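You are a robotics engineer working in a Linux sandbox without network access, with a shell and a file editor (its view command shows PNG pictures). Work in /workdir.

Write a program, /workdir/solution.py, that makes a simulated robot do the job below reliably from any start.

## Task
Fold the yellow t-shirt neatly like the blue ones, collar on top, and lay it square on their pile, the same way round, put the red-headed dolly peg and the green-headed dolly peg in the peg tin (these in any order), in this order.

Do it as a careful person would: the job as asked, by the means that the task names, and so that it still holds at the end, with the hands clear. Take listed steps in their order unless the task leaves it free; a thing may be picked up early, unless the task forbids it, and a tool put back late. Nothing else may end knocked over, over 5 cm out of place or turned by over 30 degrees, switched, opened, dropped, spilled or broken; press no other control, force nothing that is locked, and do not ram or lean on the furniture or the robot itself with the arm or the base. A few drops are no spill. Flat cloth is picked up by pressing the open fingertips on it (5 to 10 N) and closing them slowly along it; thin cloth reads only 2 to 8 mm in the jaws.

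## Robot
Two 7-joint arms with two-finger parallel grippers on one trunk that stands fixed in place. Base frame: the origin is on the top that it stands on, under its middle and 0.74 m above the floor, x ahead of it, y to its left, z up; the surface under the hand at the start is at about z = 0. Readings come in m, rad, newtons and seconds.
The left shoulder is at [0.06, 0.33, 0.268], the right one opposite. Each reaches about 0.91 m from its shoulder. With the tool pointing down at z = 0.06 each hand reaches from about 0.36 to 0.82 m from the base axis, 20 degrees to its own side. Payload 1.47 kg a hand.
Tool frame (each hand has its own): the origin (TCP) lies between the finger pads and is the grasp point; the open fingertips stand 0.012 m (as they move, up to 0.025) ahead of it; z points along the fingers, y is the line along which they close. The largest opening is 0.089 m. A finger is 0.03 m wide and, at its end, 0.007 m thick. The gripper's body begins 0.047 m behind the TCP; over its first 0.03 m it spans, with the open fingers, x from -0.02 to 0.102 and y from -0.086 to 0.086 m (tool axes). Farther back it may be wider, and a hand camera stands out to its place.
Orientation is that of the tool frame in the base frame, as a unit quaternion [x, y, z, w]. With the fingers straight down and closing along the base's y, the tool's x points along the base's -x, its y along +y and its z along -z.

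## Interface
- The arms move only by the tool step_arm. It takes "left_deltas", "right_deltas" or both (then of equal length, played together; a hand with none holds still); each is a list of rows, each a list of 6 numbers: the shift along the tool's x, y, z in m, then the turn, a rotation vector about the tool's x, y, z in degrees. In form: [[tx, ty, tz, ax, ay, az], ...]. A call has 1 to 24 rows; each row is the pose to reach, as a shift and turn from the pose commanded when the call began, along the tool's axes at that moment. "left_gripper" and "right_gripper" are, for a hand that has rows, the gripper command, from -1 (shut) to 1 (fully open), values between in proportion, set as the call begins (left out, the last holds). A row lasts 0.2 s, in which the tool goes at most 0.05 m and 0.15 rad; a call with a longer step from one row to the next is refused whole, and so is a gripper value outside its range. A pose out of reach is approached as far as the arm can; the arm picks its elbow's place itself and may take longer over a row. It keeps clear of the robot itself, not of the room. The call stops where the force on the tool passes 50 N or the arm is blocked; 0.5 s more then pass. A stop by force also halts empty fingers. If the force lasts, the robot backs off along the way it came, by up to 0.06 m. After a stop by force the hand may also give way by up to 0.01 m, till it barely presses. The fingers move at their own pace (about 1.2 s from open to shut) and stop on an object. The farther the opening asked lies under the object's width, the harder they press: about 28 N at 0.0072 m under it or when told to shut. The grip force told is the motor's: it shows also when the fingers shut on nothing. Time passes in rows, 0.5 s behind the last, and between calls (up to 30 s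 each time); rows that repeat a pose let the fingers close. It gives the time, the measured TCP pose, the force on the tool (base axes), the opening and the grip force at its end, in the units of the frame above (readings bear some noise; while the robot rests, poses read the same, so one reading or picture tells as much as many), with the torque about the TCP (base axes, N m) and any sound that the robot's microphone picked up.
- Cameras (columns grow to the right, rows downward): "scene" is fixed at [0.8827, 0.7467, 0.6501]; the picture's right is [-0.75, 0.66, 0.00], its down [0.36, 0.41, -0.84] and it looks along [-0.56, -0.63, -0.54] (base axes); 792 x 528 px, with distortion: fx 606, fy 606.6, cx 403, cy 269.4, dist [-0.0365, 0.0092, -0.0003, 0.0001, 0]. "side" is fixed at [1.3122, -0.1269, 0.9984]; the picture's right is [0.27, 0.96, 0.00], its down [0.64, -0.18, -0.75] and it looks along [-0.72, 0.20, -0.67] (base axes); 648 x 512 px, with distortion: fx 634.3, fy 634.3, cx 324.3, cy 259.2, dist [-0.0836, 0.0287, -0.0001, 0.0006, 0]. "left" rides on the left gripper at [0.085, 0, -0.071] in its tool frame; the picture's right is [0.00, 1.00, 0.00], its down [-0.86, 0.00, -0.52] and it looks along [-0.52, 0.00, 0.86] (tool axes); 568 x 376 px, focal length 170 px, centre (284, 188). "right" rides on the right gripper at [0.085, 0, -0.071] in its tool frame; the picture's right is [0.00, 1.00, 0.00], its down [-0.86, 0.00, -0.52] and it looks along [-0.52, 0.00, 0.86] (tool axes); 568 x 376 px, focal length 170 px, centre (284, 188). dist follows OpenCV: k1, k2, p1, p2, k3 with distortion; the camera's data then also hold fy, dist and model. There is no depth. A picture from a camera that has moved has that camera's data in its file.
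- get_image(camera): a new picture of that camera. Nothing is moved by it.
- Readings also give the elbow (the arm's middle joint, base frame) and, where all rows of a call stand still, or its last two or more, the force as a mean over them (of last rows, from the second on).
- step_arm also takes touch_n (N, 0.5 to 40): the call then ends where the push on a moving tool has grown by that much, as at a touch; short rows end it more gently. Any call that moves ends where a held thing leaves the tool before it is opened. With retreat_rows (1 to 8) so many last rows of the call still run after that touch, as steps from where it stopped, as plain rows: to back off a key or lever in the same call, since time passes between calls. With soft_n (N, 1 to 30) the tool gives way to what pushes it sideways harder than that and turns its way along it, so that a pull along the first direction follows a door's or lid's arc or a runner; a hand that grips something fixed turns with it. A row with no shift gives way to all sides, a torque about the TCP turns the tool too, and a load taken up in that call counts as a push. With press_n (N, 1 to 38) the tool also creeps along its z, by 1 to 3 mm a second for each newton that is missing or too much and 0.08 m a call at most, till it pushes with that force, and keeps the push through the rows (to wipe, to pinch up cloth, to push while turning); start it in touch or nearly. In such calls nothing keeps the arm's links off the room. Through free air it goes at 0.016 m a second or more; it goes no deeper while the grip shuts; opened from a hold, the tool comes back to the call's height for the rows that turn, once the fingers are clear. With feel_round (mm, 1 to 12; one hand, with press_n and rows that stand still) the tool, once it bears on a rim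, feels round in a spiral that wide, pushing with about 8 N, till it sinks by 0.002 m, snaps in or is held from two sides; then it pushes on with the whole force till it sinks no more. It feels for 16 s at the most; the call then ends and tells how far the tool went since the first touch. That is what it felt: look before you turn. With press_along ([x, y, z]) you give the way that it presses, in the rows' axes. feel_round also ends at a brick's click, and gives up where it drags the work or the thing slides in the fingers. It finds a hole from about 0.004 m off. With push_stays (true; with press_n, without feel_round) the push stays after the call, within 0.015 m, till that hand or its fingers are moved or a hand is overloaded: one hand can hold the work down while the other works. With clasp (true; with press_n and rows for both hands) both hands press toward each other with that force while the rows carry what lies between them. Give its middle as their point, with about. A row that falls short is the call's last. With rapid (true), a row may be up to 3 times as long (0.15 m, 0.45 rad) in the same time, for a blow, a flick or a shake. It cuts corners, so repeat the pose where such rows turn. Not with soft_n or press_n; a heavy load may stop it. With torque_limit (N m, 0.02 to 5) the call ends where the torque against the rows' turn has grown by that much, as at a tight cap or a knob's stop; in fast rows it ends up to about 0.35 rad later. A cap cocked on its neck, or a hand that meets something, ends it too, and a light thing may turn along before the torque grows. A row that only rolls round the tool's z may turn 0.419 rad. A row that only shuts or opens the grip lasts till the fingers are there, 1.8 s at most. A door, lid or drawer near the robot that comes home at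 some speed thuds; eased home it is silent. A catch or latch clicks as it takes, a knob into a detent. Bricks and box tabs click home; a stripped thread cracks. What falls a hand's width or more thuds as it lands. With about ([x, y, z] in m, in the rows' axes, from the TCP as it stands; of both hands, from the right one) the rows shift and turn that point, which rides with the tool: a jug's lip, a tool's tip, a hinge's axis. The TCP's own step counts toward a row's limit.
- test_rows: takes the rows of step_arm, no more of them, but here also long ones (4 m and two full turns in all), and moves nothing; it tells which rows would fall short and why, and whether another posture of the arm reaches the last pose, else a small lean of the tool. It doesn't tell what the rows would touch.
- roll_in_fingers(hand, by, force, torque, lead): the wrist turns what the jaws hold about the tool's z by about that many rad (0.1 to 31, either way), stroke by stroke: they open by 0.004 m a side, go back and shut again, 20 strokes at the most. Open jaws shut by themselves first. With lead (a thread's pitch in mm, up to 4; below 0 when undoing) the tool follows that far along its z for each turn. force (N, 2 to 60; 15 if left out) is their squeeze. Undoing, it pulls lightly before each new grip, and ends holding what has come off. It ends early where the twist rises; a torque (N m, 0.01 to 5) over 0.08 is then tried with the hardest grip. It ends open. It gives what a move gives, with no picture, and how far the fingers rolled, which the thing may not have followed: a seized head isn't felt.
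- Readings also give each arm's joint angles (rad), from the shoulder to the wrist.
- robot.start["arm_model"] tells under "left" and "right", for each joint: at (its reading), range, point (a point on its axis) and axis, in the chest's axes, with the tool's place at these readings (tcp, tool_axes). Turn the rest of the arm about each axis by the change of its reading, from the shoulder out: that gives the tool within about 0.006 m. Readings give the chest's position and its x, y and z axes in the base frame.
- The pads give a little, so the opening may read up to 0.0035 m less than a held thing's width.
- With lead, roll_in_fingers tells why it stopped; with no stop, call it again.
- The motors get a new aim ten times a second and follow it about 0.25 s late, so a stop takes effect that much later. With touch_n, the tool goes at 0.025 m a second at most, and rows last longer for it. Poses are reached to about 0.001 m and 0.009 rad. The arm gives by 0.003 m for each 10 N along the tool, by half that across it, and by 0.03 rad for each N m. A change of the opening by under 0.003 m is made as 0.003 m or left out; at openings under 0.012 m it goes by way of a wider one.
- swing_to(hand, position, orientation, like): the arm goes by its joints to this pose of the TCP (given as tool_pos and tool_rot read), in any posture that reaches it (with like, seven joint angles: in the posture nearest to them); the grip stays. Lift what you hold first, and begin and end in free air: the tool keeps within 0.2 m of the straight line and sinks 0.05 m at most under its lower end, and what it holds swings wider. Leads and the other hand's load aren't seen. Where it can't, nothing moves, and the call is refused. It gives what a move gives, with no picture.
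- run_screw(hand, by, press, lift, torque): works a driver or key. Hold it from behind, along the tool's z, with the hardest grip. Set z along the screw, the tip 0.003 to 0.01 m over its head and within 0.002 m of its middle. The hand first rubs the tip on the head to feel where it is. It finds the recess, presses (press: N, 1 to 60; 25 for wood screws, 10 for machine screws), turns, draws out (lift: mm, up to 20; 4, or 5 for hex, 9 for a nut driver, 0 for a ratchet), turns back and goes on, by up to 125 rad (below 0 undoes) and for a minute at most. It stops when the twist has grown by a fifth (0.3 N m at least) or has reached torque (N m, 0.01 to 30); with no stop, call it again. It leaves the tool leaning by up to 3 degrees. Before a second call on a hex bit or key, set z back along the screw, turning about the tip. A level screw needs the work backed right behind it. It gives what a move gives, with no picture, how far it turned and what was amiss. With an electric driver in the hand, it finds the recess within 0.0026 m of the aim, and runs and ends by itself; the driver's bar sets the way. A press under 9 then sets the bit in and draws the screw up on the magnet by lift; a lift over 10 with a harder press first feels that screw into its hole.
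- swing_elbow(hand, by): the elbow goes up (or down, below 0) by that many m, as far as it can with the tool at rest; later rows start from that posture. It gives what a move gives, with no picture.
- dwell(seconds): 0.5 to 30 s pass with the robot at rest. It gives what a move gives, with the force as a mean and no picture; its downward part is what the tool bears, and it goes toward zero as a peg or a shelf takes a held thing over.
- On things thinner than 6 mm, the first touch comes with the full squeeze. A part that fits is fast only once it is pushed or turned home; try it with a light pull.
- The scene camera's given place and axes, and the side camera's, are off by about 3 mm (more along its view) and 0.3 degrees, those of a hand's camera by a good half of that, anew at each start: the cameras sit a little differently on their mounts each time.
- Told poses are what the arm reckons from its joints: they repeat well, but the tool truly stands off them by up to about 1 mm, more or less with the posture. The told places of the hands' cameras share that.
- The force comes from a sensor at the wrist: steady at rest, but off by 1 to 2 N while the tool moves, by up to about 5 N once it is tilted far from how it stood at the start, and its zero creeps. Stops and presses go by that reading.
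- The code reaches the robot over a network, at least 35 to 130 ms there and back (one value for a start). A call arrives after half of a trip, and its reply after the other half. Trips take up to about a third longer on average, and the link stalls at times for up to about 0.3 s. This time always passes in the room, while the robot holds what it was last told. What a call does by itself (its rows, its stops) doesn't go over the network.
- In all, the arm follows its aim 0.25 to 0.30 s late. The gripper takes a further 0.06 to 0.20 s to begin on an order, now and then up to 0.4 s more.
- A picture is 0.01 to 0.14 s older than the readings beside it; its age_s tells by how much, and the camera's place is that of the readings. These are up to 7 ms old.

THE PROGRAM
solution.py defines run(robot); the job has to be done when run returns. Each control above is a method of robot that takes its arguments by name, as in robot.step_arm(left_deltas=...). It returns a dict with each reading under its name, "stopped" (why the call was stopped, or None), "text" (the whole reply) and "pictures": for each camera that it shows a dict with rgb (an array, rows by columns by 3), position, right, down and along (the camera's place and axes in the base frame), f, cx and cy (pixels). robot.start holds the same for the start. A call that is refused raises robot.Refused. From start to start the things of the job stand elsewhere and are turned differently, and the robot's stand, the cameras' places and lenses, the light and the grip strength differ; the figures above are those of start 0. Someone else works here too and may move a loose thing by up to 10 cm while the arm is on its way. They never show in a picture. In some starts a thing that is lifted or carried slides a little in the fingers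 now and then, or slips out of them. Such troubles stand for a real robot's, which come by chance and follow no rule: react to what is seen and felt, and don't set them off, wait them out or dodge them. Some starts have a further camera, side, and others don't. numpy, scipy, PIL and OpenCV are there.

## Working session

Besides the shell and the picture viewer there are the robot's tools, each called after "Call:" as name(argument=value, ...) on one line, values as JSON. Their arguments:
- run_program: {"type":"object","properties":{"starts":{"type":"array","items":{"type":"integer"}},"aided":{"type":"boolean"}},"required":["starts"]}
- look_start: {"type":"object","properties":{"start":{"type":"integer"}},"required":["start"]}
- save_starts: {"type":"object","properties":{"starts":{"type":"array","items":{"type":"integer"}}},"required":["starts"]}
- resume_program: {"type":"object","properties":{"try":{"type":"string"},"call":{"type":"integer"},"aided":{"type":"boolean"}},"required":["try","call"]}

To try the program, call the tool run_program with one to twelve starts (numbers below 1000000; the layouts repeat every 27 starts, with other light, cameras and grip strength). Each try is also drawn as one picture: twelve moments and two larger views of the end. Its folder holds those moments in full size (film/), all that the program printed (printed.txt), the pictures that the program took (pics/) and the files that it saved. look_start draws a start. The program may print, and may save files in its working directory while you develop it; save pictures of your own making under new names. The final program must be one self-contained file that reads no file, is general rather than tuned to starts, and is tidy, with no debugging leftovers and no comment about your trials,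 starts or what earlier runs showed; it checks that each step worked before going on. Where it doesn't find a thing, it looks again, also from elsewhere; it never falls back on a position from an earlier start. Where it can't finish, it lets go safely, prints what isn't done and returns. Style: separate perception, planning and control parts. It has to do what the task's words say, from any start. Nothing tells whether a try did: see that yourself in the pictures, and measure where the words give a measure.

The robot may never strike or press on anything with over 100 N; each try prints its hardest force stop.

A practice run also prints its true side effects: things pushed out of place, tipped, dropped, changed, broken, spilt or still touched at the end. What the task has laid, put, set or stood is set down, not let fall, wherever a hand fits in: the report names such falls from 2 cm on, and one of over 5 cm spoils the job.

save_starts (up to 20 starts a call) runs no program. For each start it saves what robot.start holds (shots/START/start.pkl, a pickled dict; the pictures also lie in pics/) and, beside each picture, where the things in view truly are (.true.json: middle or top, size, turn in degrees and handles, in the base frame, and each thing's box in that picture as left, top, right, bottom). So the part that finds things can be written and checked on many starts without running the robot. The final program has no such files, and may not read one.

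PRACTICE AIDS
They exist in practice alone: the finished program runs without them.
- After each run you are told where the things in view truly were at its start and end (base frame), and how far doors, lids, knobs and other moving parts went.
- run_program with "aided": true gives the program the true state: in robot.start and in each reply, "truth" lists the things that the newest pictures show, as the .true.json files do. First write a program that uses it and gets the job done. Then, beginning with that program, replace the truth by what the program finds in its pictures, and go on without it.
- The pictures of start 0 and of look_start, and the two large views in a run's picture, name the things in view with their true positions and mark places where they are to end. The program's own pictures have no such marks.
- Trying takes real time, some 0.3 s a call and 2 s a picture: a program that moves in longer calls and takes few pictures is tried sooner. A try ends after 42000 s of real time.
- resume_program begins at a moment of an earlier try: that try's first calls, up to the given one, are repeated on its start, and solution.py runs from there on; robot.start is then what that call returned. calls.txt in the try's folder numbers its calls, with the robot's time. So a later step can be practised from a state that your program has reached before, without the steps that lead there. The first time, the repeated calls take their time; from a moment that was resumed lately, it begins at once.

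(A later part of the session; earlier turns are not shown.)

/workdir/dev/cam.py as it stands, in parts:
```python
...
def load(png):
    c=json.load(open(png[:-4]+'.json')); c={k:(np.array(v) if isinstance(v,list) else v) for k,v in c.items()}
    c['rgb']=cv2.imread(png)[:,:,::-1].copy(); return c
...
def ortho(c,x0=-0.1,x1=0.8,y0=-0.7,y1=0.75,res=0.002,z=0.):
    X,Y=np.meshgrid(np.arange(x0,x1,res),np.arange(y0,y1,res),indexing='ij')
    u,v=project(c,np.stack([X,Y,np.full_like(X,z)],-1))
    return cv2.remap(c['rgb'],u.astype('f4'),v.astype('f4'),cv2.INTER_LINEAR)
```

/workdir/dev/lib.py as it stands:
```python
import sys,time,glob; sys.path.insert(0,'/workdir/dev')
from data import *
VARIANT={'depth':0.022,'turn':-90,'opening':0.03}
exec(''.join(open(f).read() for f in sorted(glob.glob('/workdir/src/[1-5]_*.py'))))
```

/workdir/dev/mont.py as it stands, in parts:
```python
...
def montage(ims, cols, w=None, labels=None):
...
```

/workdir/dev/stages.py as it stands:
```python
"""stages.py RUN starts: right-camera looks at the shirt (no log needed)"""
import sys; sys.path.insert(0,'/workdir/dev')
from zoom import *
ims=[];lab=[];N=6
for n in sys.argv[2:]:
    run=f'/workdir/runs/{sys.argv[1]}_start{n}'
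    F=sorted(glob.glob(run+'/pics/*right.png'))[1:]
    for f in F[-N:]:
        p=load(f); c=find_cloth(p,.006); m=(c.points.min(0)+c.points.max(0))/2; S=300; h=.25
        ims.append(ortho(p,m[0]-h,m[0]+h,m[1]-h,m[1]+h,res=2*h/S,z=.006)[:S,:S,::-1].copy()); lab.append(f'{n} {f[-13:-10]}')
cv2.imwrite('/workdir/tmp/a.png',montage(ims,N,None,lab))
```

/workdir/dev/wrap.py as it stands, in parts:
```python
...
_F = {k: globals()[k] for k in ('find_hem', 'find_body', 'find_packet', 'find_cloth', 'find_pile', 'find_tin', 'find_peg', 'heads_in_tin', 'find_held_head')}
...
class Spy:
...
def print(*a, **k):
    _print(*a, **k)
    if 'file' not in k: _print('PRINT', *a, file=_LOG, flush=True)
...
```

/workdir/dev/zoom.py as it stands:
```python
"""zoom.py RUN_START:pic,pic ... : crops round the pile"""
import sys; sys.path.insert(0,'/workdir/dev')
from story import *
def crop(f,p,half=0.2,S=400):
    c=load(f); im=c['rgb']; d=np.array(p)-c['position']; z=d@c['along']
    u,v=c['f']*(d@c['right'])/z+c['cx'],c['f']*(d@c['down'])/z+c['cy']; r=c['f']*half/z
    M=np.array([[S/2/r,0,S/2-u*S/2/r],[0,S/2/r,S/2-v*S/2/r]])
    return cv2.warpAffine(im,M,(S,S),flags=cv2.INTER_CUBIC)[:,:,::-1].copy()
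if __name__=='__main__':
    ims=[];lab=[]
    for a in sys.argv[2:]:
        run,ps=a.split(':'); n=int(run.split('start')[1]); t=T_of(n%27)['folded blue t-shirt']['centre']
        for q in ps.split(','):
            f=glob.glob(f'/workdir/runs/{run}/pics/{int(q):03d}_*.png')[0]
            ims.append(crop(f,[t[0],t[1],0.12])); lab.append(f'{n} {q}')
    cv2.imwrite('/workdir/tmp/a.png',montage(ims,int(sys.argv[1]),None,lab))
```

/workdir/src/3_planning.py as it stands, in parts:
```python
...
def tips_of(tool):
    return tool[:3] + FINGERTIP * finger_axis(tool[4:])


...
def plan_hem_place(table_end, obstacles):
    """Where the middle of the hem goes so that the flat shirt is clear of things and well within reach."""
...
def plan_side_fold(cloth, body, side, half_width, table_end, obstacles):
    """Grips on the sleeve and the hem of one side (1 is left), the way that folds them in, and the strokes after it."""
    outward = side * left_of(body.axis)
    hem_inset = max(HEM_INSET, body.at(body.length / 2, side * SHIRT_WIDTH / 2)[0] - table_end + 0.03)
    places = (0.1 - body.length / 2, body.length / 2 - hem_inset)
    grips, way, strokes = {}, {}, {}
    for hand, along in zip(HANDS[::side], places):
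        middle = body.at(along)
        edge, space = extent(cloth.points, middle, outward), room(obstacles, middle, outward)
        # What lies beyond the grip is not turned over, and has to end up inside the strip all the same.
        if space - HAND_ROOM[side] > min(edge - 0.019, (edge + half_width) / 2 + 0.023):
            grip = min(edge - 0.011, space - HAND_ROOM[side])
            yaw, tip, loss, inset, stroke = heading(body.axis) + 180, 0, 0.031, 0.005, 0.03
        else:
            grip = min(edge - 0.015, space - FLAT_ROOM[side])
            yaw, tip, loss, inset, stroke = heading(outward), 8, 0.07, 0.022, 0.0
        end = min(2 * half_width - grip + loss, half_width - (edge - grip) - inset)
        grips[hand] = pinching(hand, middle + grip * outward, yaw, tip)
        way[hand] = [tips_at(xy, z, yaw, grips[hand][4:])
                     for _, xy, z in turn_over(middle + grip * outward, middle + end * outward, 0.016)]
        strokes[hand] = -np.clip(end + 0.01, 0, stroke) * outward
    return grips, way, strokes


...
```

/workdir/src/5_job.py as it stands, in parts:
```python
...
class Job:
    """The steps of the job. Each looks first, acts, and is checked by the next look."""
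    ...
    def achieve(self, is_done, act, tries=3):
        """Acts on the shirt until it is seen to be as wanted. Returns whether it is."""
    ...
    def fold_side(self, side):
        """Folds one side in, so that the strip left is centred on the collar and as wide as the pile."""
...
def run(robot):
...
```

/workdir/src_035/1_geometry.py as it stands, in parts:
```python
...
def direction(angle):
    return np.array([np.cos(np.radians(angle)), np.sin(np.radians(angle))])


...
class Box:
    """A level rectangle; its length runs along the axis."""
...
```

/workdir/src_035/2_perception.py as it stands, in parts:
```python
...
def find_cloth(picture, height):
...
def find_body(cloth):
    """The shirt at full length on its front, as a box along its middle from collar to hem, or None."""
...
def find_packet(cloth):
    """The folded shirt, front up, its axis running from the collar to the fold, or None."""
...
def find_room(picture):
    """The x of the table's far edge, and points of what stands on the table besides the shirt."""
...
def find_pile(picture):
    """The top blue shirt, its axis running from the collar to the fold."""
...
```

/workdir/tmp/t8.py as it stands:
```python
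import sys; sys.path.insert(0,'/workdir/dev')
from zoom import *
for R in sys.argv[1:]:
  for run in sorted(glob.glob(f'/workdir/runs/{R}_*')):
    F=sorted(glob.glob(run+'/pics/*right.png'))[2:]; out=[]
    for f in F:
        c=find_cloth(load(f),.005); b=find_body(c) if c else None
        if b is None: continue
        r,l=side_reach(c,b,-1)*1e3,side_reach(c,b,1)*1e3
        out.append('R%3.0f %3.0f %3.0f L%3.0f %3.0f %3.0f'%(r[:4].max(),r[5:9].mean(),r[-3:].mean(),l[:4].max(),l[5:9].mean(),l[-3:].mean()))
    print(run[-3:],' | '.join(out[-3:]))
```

View /workdir/tmp/a.png

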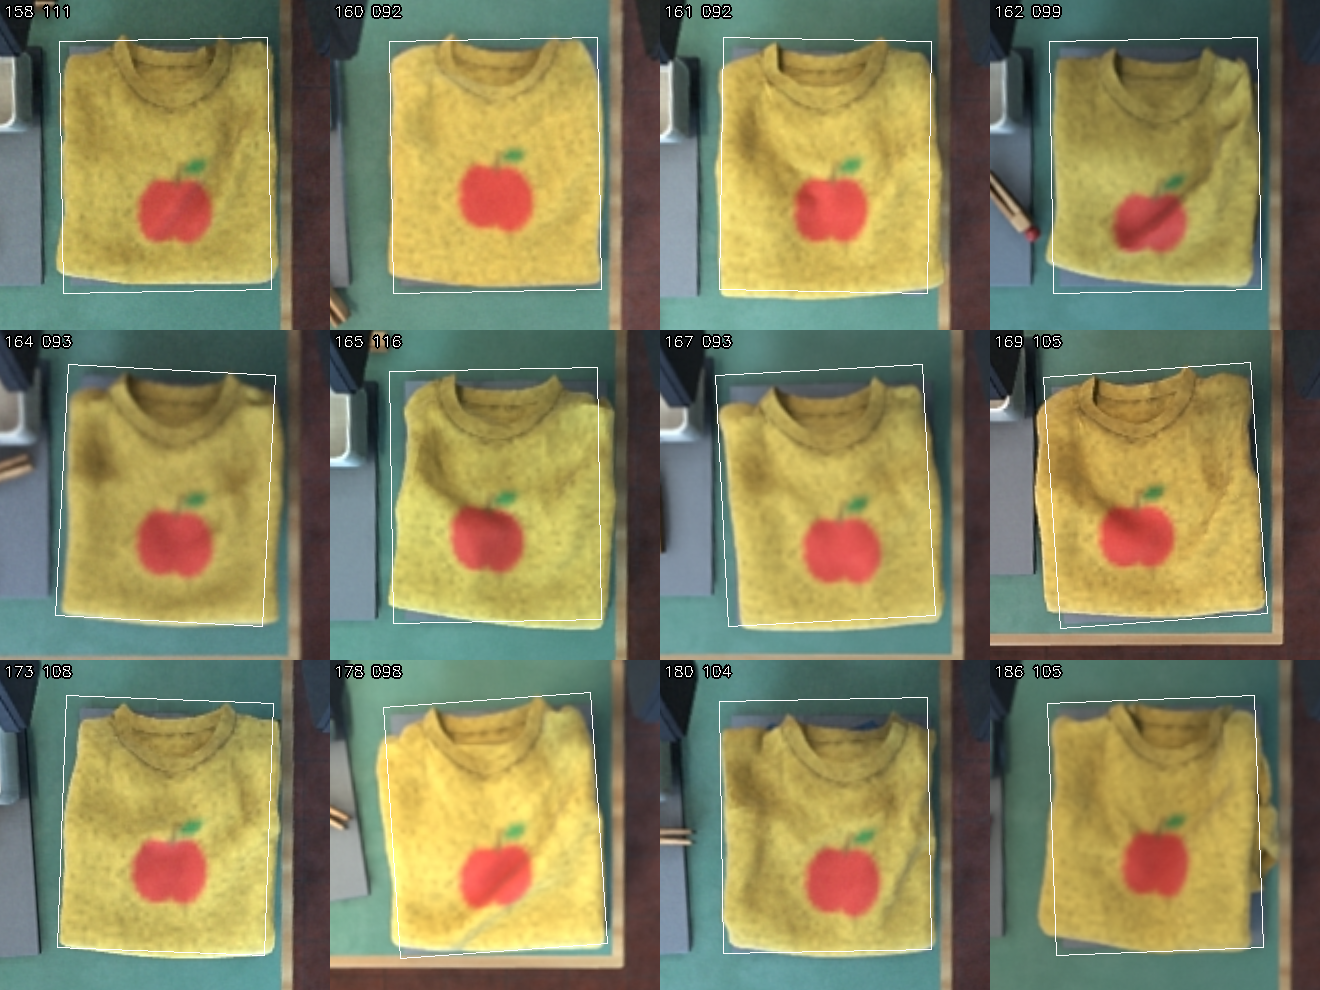

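```bash
cd /workdir && python3 dev/stages.py 040 186 180 162; python3 tmp/t8.py 040; cat tmp/t6.py; python3 tmp/t5.py 040
```

```text
158 R197 161 157 L195 157 143 | R 88  90  90 L191 152 141 | R 86  87  83 L 94  98 103
160 R192 155 148 L196 161 153 | R 89  90  86 L194 159 151 | R 90  89  84 L 93  92  93
161 R198 153 148 L241 168 164 | R 93  93  94 L240 169 159 | R 96 101 104 L 90  85  80
162 R196 158 151 L196 163 159 | R 87  88  86 L198 161 159 | R 84  86  83 L 94  90  93
164 R183 154 144 L231 165 158 | R 88  89  91 L230 160 151 | R 87  85  84 L 95  98 100
165 R201 145 137 L247 169 165 | R103  96  85 L242 164 162 | R 97  92  81 L 91  89  89
167 R191 159 154 L194 160 156 | R 86  85  80 L194 158 152 | R 83  81  74 L 96  95  95
169 R195 140 140 L239 182 169 | R 99  96  96 L234 169 160 | R 97  96  95 L 96  90  88
173 R187 158 153 L198 158 152 | R 93  94  95 L199 155 148 | R 95  93  89 L 84  84  85
178 R212 158 155 L190 159 153 | R 86  86  84 L196 162 158 | R 90  92  91 L 88  88  87
180 R191 161 161 L207 157 144 | R 84  79  76 L217 162 160 | R 82  81  78 L107 102 100
186 R181 147 133 L230 169 165 | R 77  71  68 L231 171 172 | R 83  74  72 L108 106 102
import sys; sys.path.insert(0,'/workdir/dev')
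from zoom import *
ims=[];lab=[]
for run in sorted(glob.glob(f'/workdir/runs/{sys.argv[1]}_*')):
    n=int(run[-3:]); F=sorted(glob.glob(run+'/pics/*right.png'))[1:]
    te,ob=find_room(load(F[0])); hp=plan_hem_place(te,ob)
    B=[]
    for f in F[1:]:
        c=find_cloth(load(f),.005); b=find_body(c)
        if b is not None and b.length>.4: B.append((f,c,b))
    f,c,b=B[-3]; s=f'{n} hem {hp.round(3)}'
    for k,side in ((-3,-1),(-2,1)):
        f,c,b=B[k]; out=side*left_of(b.axis); m=b.at(.1-b.length/2)
        edge,space=extent(c.points,m,out),room(ob,m,out)
        g,w,st=plan_side_fold(c,b,side,.09,te,ob); h='right' if side<0 else 'left'
        grip=(tips_of(g[h])[:2]-m)@out; end=(tips_of(w[h][-1])[:2]-m)@out
        r=side_reach(B[k+1][1],B[k+1][2],side)
        s+=' | edge %3.0f space %3.0f grip %3.0f end %3.0f yaw %4.0f sl %3.0f body %3.0f'%(edge*1e3,space*1e3,grip*1e3,end*1e3,g[h][3],r[:5].max()*1e3,np.median(r[5:])*1e3)
    print(s)
    for k in (-3,-1):
        f,c,b=B[k]; m=b.at(.1-b.length/2,-.1 if k==-3 else 0); S=230; h=.14
        ims.append(ortho(load(f),m[0]-h,m[0]+h,m[1]-h,m[1]+h,res=2*h/S,z=.006)[:S,:S,::-1].copy()); lab.append(f'{n} {f[-13:-10]}')
cv2.imwrite('/workdir/tmp/a.png',montage(ims,6,None,lab))
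158 | L212 W194 top 223 | L213 W198 top 226 | on pile top 219  ends -118 104 len 222 | blue -110 113 found c-2 L226
160 | L222 W188 top 230 | L222 W190 top 233 | on pile top 233  ends -118 107 len 224 | blue -108 113 found c-2 L226
161 | L222 W197 top 233 | L223 W198 top 233 | on pile top 233  ends -118 119 len 236 | blue -106 117 found c1 L228
162 | L209 W185 top 222 | L211 W184 top 222 | on pile top 208  ends -104 106 len 210 | blue -108 113 found c-2 L226
164 | L215 W191 top 228 | L218 W190 top 228 | on pile top 226  ends -114 113 len 228 | blue -106 116 found c1 L228
165 | L219 W193 top 230 | L219 W194 top 232 | on pile top 229  ends -108 118 len 226 | blue -104 117 found c1 L228
167 | L212 W186 top 225 | L211 W186 top 225 | on pile top 225  ends -103 119 len 222 | blue -103 118 found c3 L227
169 | L223 W197 top 230 | L223 W199 top 232 | on pile top 227  ends -115 107 len 222 | blue -104 116 found c1 L226
173 | L220 W192 top 232 | L219 W192 top 233 | on pile top 230  ends -110 115 len 225 | blue -106 117 found c1 L229
178 | L217 W190 top 234 | L218 W190 top 237 | on pile top 219  ends -112 108 len 220 | blue -108 118 found c1 L231
180 | L213 W190 top 223 | L209 W192 top 222 | on pile top 221  ends -98 115 len 213 | blue -102 117 found c3 L225
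186 | L210 W197 top 230 | L211 W202 top 233 | on pile top 230  ends -112 112 len 224 | blue -111 114 found c-3 L230
```

View /workdir/tmp/a.png

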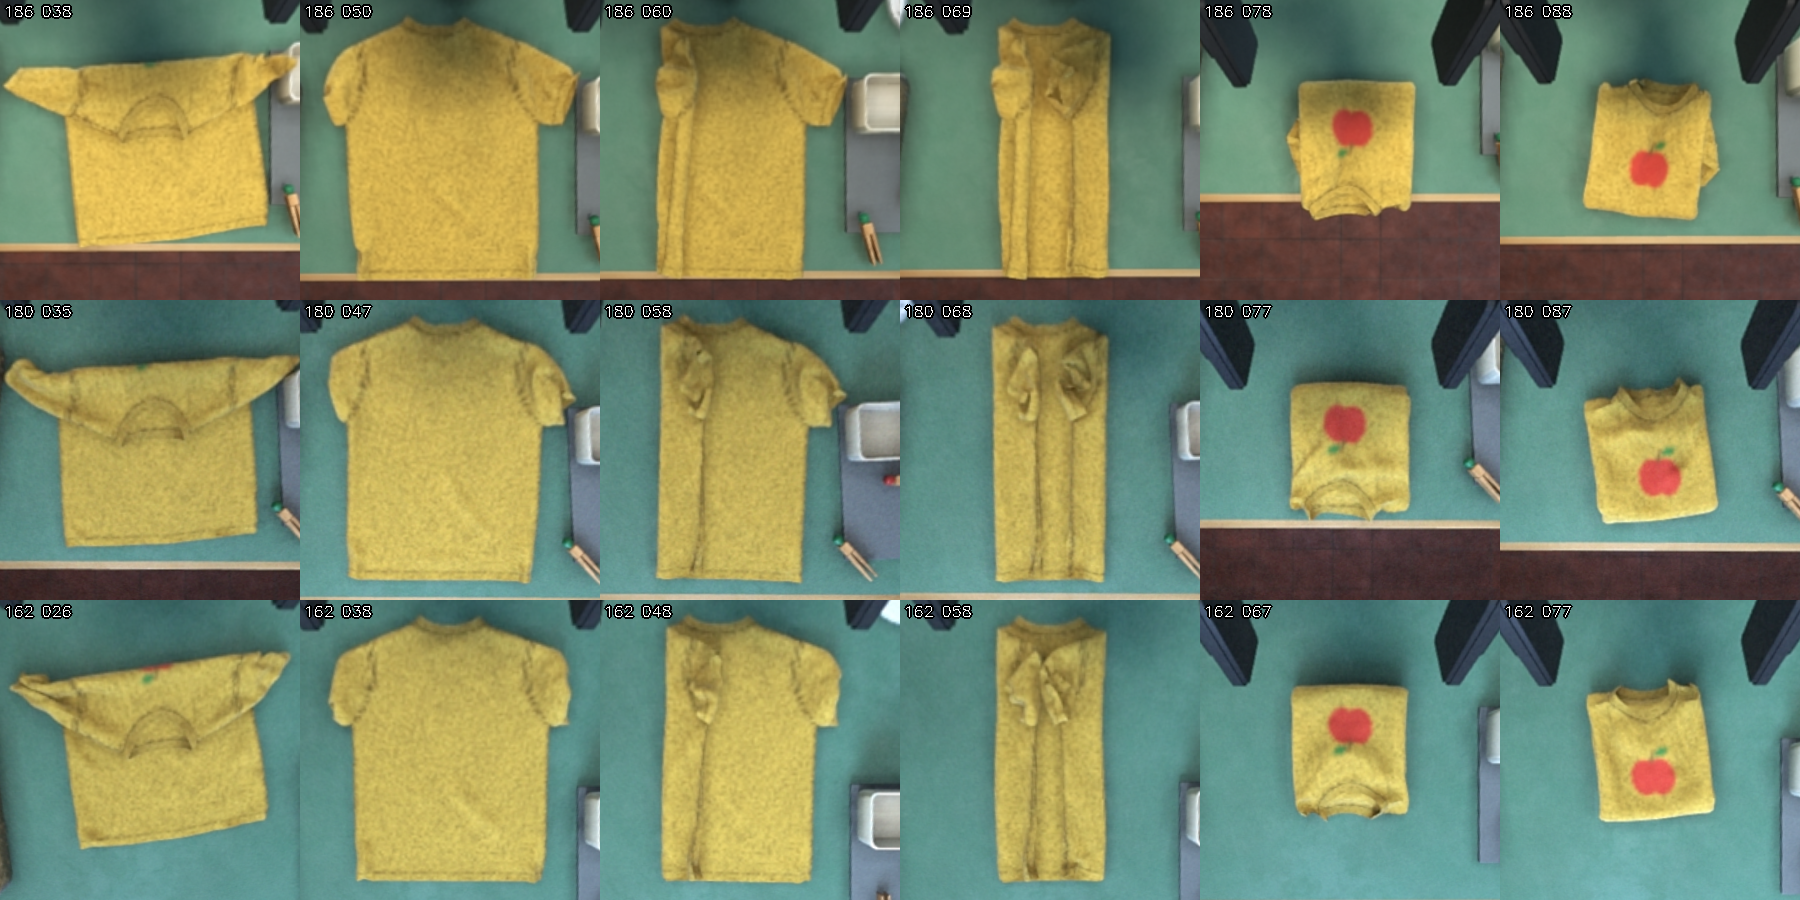

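```bash
cd /workdir && python3 tmp/t6.py 035; python3 tmp/t6.py 040; python3 - <<'EOF'
import sys; sys.path.insert(0,'/workdir/dev')
from zoom import *
ims=[];lab=[]
for R,n,ks in (('040',186,('050','060','069')),):
  for k in ks:
    p=load(f'/workdir/runs/{R}_start{n}/pics/{k}_right.png')
    ims.append(ortho(p,.06,.56,-.28,.12,res=.0007,z=.006)[:,:,::-1].copy()); lab.append(k)
cv2.imwrite('/workdir/tmp/b.png',montage(ims,3,None,lab))
r='/workdir/runs/040_start186/pics/'
te,ob=find_room(load(r+'005_right.png')); c=find_cloth(load(r+'050_right.png'),.005); b=find_body(c); print(b,te)
g,w,st=plan_side_fold(c,b,-1,.0885,te,ob)
for h in g: print(h,tips_of(g[h]).round(3),g[h][3:].round(),[tips_of(x).round(3).tolist() for x in w[h]],st[h].round(3))
EOF
```

```text
147 hem [ 0.545 -0.05 ] | edge  84 space 400 grip  73 end  74 yaw  180 sl  73 body  56 | edge 101 space 400 grip  90 end  74 yaw  180 sl  87 body  98
148 hem [ 0.545 -0.06 ] | edge 182 space 400 grip 171 end  40 yaw  180 sl  87 body  85 | edge 188 space 400 grip 177 end  34 yaw  179 sl  99 body  95
149 hem [ 0.545 -0.06 ] | edge 172 space 400 grip 161 end  50 yaw  182 sl  92 body  93 | edge 238 space 400 grip 227 end -16 yaw  181 sl  91 body  87
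150 hem [ 0.545 -0.01 ] | edge 199 space 400 grip 188 end  23 yaw  180 sl  87 body  86 | edge 191 space 400 grip 180 end  31 yaw  179 sl  98 body 103
151 hem [0.53 0.04] | edge 181 space 235 grip 166 end  53 yaw  -89 sl  92 body  85 | edge 202 space 231 grip 191 end  20 yaw  180 sl  98 body  97
152 hem [ 0.545 -0.11 ] | edge 201 space 400 grip 190 end  21 yaw  180 sl  91 body  95 | edge 191 space 400 grip 180 end  31 yaw  180 sl  90 body  89
153 hem [ 0.53 -0.05] | edge 179 space 233 grip 164 end  53 yaw  -90 sl  88 body  94 | edge 236 space 226 grip 208 end  40 yaw   90 sl  87 body  84
154 hem [ 0.545 -0.06 ] | edge 189 space 400 grip 178 end  33 yaw  180 sl 101 body 101 | edge 180 space 400 grip 169 end  42 yaw  180 sl  79 body  77
155 hem [ 0.545 -0.01 ] | edge 189 space 400 grip 178 end  33 yaw  180 sl  87 body  87 | edge 192 space 400 grip 181 end  30 yaw  179 sl  86 body  90
156 hem [ 0.545 -0.09 ] | edge 186 space 400 grip 175 end  36 yaw  180 sl  91 body  90 | edge 186 space 400 grip 175 end  36 yaw  180 sl  86 body  86
157 hem [ 0.545 -0.03 ] | edge 191 space 400 grip 180 end  31 yaw  180 sl  86 body  88 | edge 194 space 400 grip 183 end  28 yaw  180 sl  89 body  97
159 hem [ 0.52 -0.02] | edge 180 space 248 grip 169 end  42 yaw  180 sl  88 body  85 | edge 198 space 226 grip 186 end  25 yaw  178 sl  89 body  77
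158 hem [ 0.545 -0.05 ] | edge 199 space 400 grip 188 end  23 yaw  180 sl  88 body  91 | edge 184 space 400 grip 173 end  38 yaw  180 sl  94 body 102
160 hem [ 0.56 -0.04] | edge 192 space 400 grip 181 end  30 yaw  181 sl  89 body  89 | edge 193 space 400 grip 182 end  29 yaw  180 sl  93 body  93
161 hem [ 0.545 -0.04 ] | edge 196 space 400 grip 185 end  26 yaw  179 sl  93 body  95 | edge 241 space 400 grip 230 end -19 yaw  179 sl  90 body  84
162 hem [0.545 0.02 ] | edge 192 space 400 grip 181 end  30 yaw  179 sl  87 body  87 | edge 198 space 400 grip 187 end  24 yaw  179 sl  94 body  92
164 hem [ 0.53 -0.02] | edge 183 space 289 grip 172 end  39 yaw  180 sl  88 body  89 | edge 228 space 225 grip 185 end  26 yaw  179 sl  95 body  99
165 hem [ 0.545 -0.06 ] | edge 194 space 400 grip 183 end  28 yaw  180 sl 103 body  92 | edge 242 space 400 grip 231 end -20 yaw  178 sl  91 body  89
167 hem [ 0.53 -0.03] | edge 191 space 260 grip 180 end  31 yaw  179 sl  86 body  85 | edge 187 space 228 grip 176 end  35 yaw  179 sl  96 body  95
169 hem [ 0.545 -0.06 ] | edge 193 space 400 grip 182 end  29 yaw  179 sl  99 body  96 | edge 232 space 400 grip 221 end -10 yaw  178 sl  96 body  90
173 hem [0.53 0.04] | edge 187 space 261 grip 176 end  35 yaw  180 sl  93 body  94 | edge 189 space 231 grip 178 end  33 yaw  180 sl  84 body  85
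178 hem [0.53 0.04] | edge 210 space 250 grip 174 end  37 yaw  179 sl  86 body  85 | edge 193 space 217 grip 177 end  34 yaw  178 sl  88 body  87
180 hem [ 0.53 -0.05] | edge 191 space 249 grip 173 end  38 yaw  180 sl  84 body  78 | edge 216 space 220 grip 180 end  31 yaw  178 sl 107 body 101
186 hem [ 0.52 -0.02] | edge 180 space 225 grip 165 end  53 yaw  -90 sl  77 body  70 | edge 231 space 241 grip 201 end  10 yaw  178 sl 108 body 104
Box(centre=array([ 0.30561038, -0.03679229]), axis=array([0.9999904 , 0.00438228]), length=np.float64(0.4256748385948932), width=np.float64(0.28808673076774044)) 0.522
right [ 0.193 -0.202  0.009] [-90.   0. -11.] [[0.193, -0.179, 0.035], [0.193, -0.145, 0.056], [0.193, -0.111, 0.043], [0.193, -0.089, 0.02], [0.193, -0.089, 0.016]] [-0.  0.]
left [ 0.481 -0.153  0.006] [180.  -0.  -0.] [[0.481, -0.144, 0.016], [0.481, -0.131, 0.026], [0.481, -0.117, 0.026], [0.481, -0.109, 0.02], [0.481, -0.109, 0.016]] [-0.    0.03]
```

View /workdir/tmp/b.png

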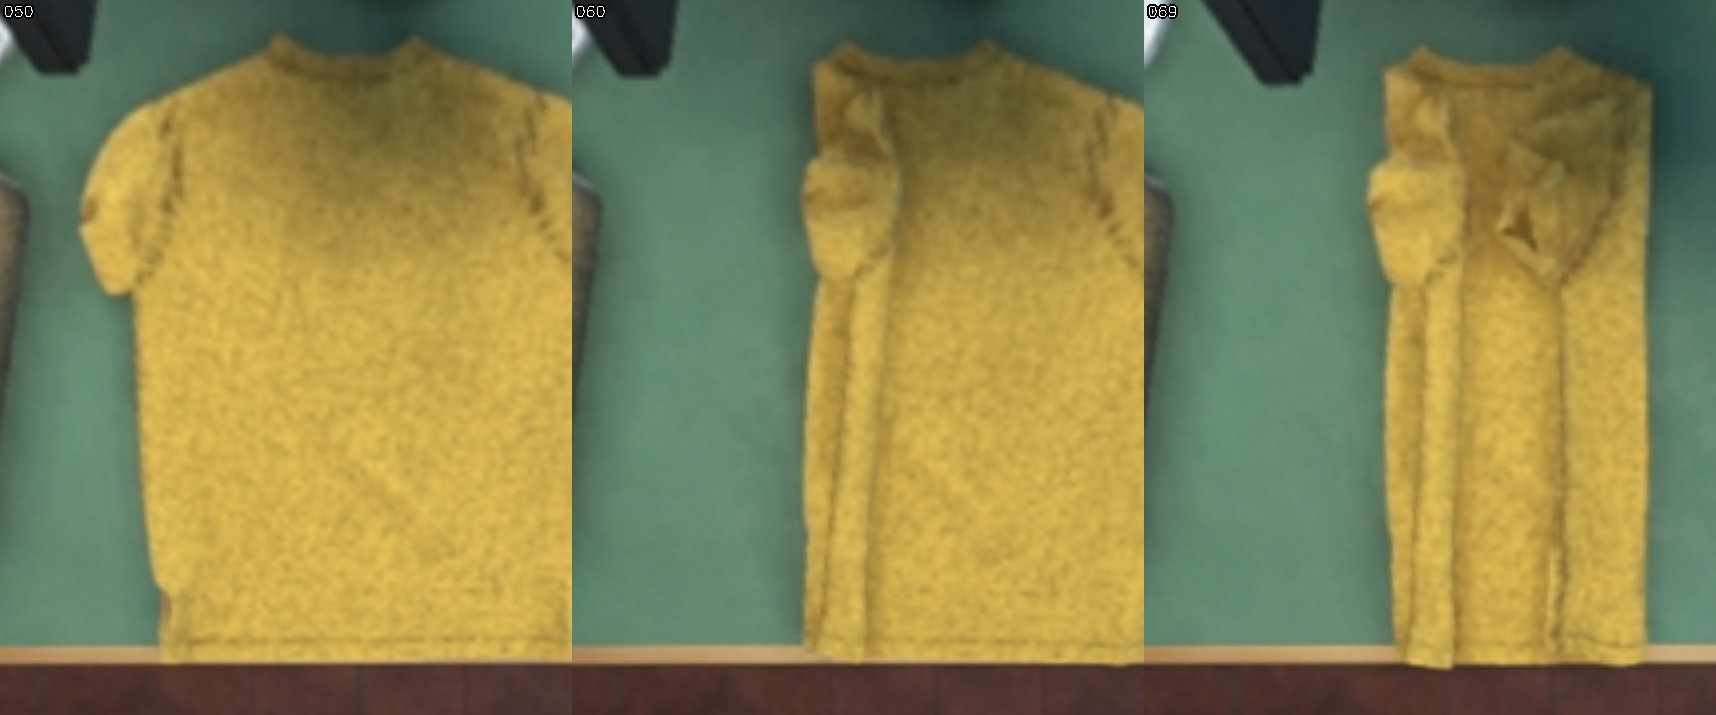

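```bash
cd /workdir && cp -r src src_040; awk '{printf "%s:%s:%s  ", $1,$2,substr($4,1,5)}' runs/040_start186/calls.txt | cut -c1-1100; echo; python3 tmp/t6.py 033 | cut -c1-200; python3 - <<'EOF'
import sys; sys.path.insert(0,'/workdir/dev')
from lib import *
r='/workdir/runs/040_start186/pics/'
te,ob=find_room(load(r+'005_right.png')); pile=find_pile(load(r+'007_left.png'))
open('/workdir/dev/a_side.py','w').write(f'''def run(robot):
    r = Spy(robot); job = Job(r); arms = job.arms
    job.pile = Box(np.array({pile.centre.tolist()}), np.array({pile.axis.tolist()}), {pile.length}, {pile.width})
    job.table_end = {te}; job.hem_place = np.array({plan_hem_place(te,ob).tolist()}); job.tin = Box(np.array([0.242, 0.265]), direction(90), .125, .085)
    job.obstacles = np.array({ob[np.abs(ob[:,1])<.35].round(3).tolist()})
    job.cloth_place = np.array([0.305, -0.02]); job.cloth_is_wide = True
    job.cloth = _F['find_cloth'](robot.start['pictures']['right'], 0.005)
    print('result', job.fold_side(-1), job.fold_side(1), job.achieve(lambda cloth: find_packet(cloth) is not None, job.fold_in_half))
''')
EOF
sed -i 's|(edge + half_width) / 2 + 0.023|(edge + half_width) / 2 + 0.011|' src/3_planning.py; python3 dev/build.py dev/a_side.py
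```

```text
1:4.5:swing  2:9.2:swing  3:9.4:get_i  4:9.5:get_i  5:11.6:step_  6:11.8:get_i  7:12.9:step_  8:13.1:get_i  9:15.6:step_  10:15.7:get_i  11:15.9:get_i  12:17.2:step_  13:17.3:get_i  14:18.8:step_  15:20.9:step_  16:22.1:step_  17:24.2:step_  18:26.3:step_  19:29.6:step_  20:32.3:step_  21:32.4:get_i  22:34.9:step_  23:36.2:step_  24:41.9:step_  25:45.4:step_  26:48.5:step_  27:53.2:step_  28:55.6:step_  29:58.2:step_  30:58.4:get_i  31:61.5:step_  32:62.8:step_  33:68.5:step_  34:71.5:step_  35:72.8:step_  36:77.2:step_  37:79.7:step_  38:82.0:step_  39:82.1:get_i  40:85.7:step_  41:87.0:step_  42:88.8:step_  43:91.3:step_  44:94.4:step_  45:96.9:step_  46:97.0:get_i  47:100.5:step_  48:101.8:step_  49:107.5:step_  50:110.0:step_  51:113.1:step_  52:114.5:step_  53:114.7:get_i  54:117.7:step_  55:119.0:step_  56:121.5:step_  57:125.6:step_  58:128.4:step_  59:130.5:step_  60:130.6:get_i  61:132.6:step_  62:134.2:step_  63:135.5:step_  64:141.0:step_  65:142.3:step_  66:144.2:step_  67:146.7:step_  68:146.8:get_i  69:148.1:step_  70:148.2:get_i  71:150.1:step_  72:153.2:step_  73:154.

135 hem [0.545 0.02 ] | edge 186 space 400 grip 175 end  36 yaw  180 sl  93 body  95 | edge 199 space 400 grip 188 end  23 yaw  179 sl  87 body  87
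136 hem [ 0.545 -0.08 ] | edge  83 space 400 grip  72 end  74 yaw  180 sl  88 body  88 | edge  92 space 400 grip  81 end  74 yaw  181 sl  93 body  97
137 hem [ 0.53 -0.02] | edge 179 space 271 grip 168 end  43 yaw  180 sl  91 body  89 | edge 233 space 224 grip 206 end  40 yaw   90 sl  97 body 102
138 hem [ 0.545 -0.05 ] | edge 198 space 400 grip 187 end  24 yaw  180 sl  82 body  80 | edge 186 space 400 grip 175 end  36 yaw  178 sl  99 body  97
139 hem [ 0.53 -0.06] | edge 193 space 400 grip 182 end  29 yaw  180 sl  89 body  90 | edge 189 space 400 grip 178 end  33 yaw  179 sl  90 body  88
140 hem [ 0.53 -0.04] | edge 179 space 241 grip 165 end  46 yaw  180 sl 104 body  95 | edge 199 space 246 grip 188 end  23 yaw  178 sl  79 body  73
141 hem [ 0.53 -0.03] | edge 200 space 264 grip 188 end  23 yaw  180 sl  90 body  86 | edge 197 space 228 grip 186 end  25 yaw  178 sl  93 body  93
142 hem [ 0.545 -0.06 ] | edge 190 space 400 grip 179 end  32 yaw  180 sl  90 body  80 | edge 192 space 400 grip 181 end  30 yaw  178 sl 103 body  98
143 hem [ 0.545 -0.07 ] | edge 195 space 400 grip 184 end  27 yaw  179 sl  81 body  83 | edge 189 space 400 grip 178 end  33 yaw  178 sl  94 body  89
144 hem [ 0.53 -0.05] | edge 187 space 269 grip 176 end  35 yaw  180 sl  87 body  90 | edge 190 space 246 grip 179 end  32 yaw  180 sl  92 body 100
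145 hem [0.545 0.01 ] | edge 194 space 288 grip 183 end  28 yaw  180 sl  87 body  85 | edge 185 space 400 grip 174 end  37 yaw  178 sl  89 body  87
146 hem [0.53 0.04] | edge 193 space 259 grip 182 end  29 yaw  180 sl  90 body  83 | edge 188 space 236 grip 177 end  34 yaw  178 sl  89 body  96
```

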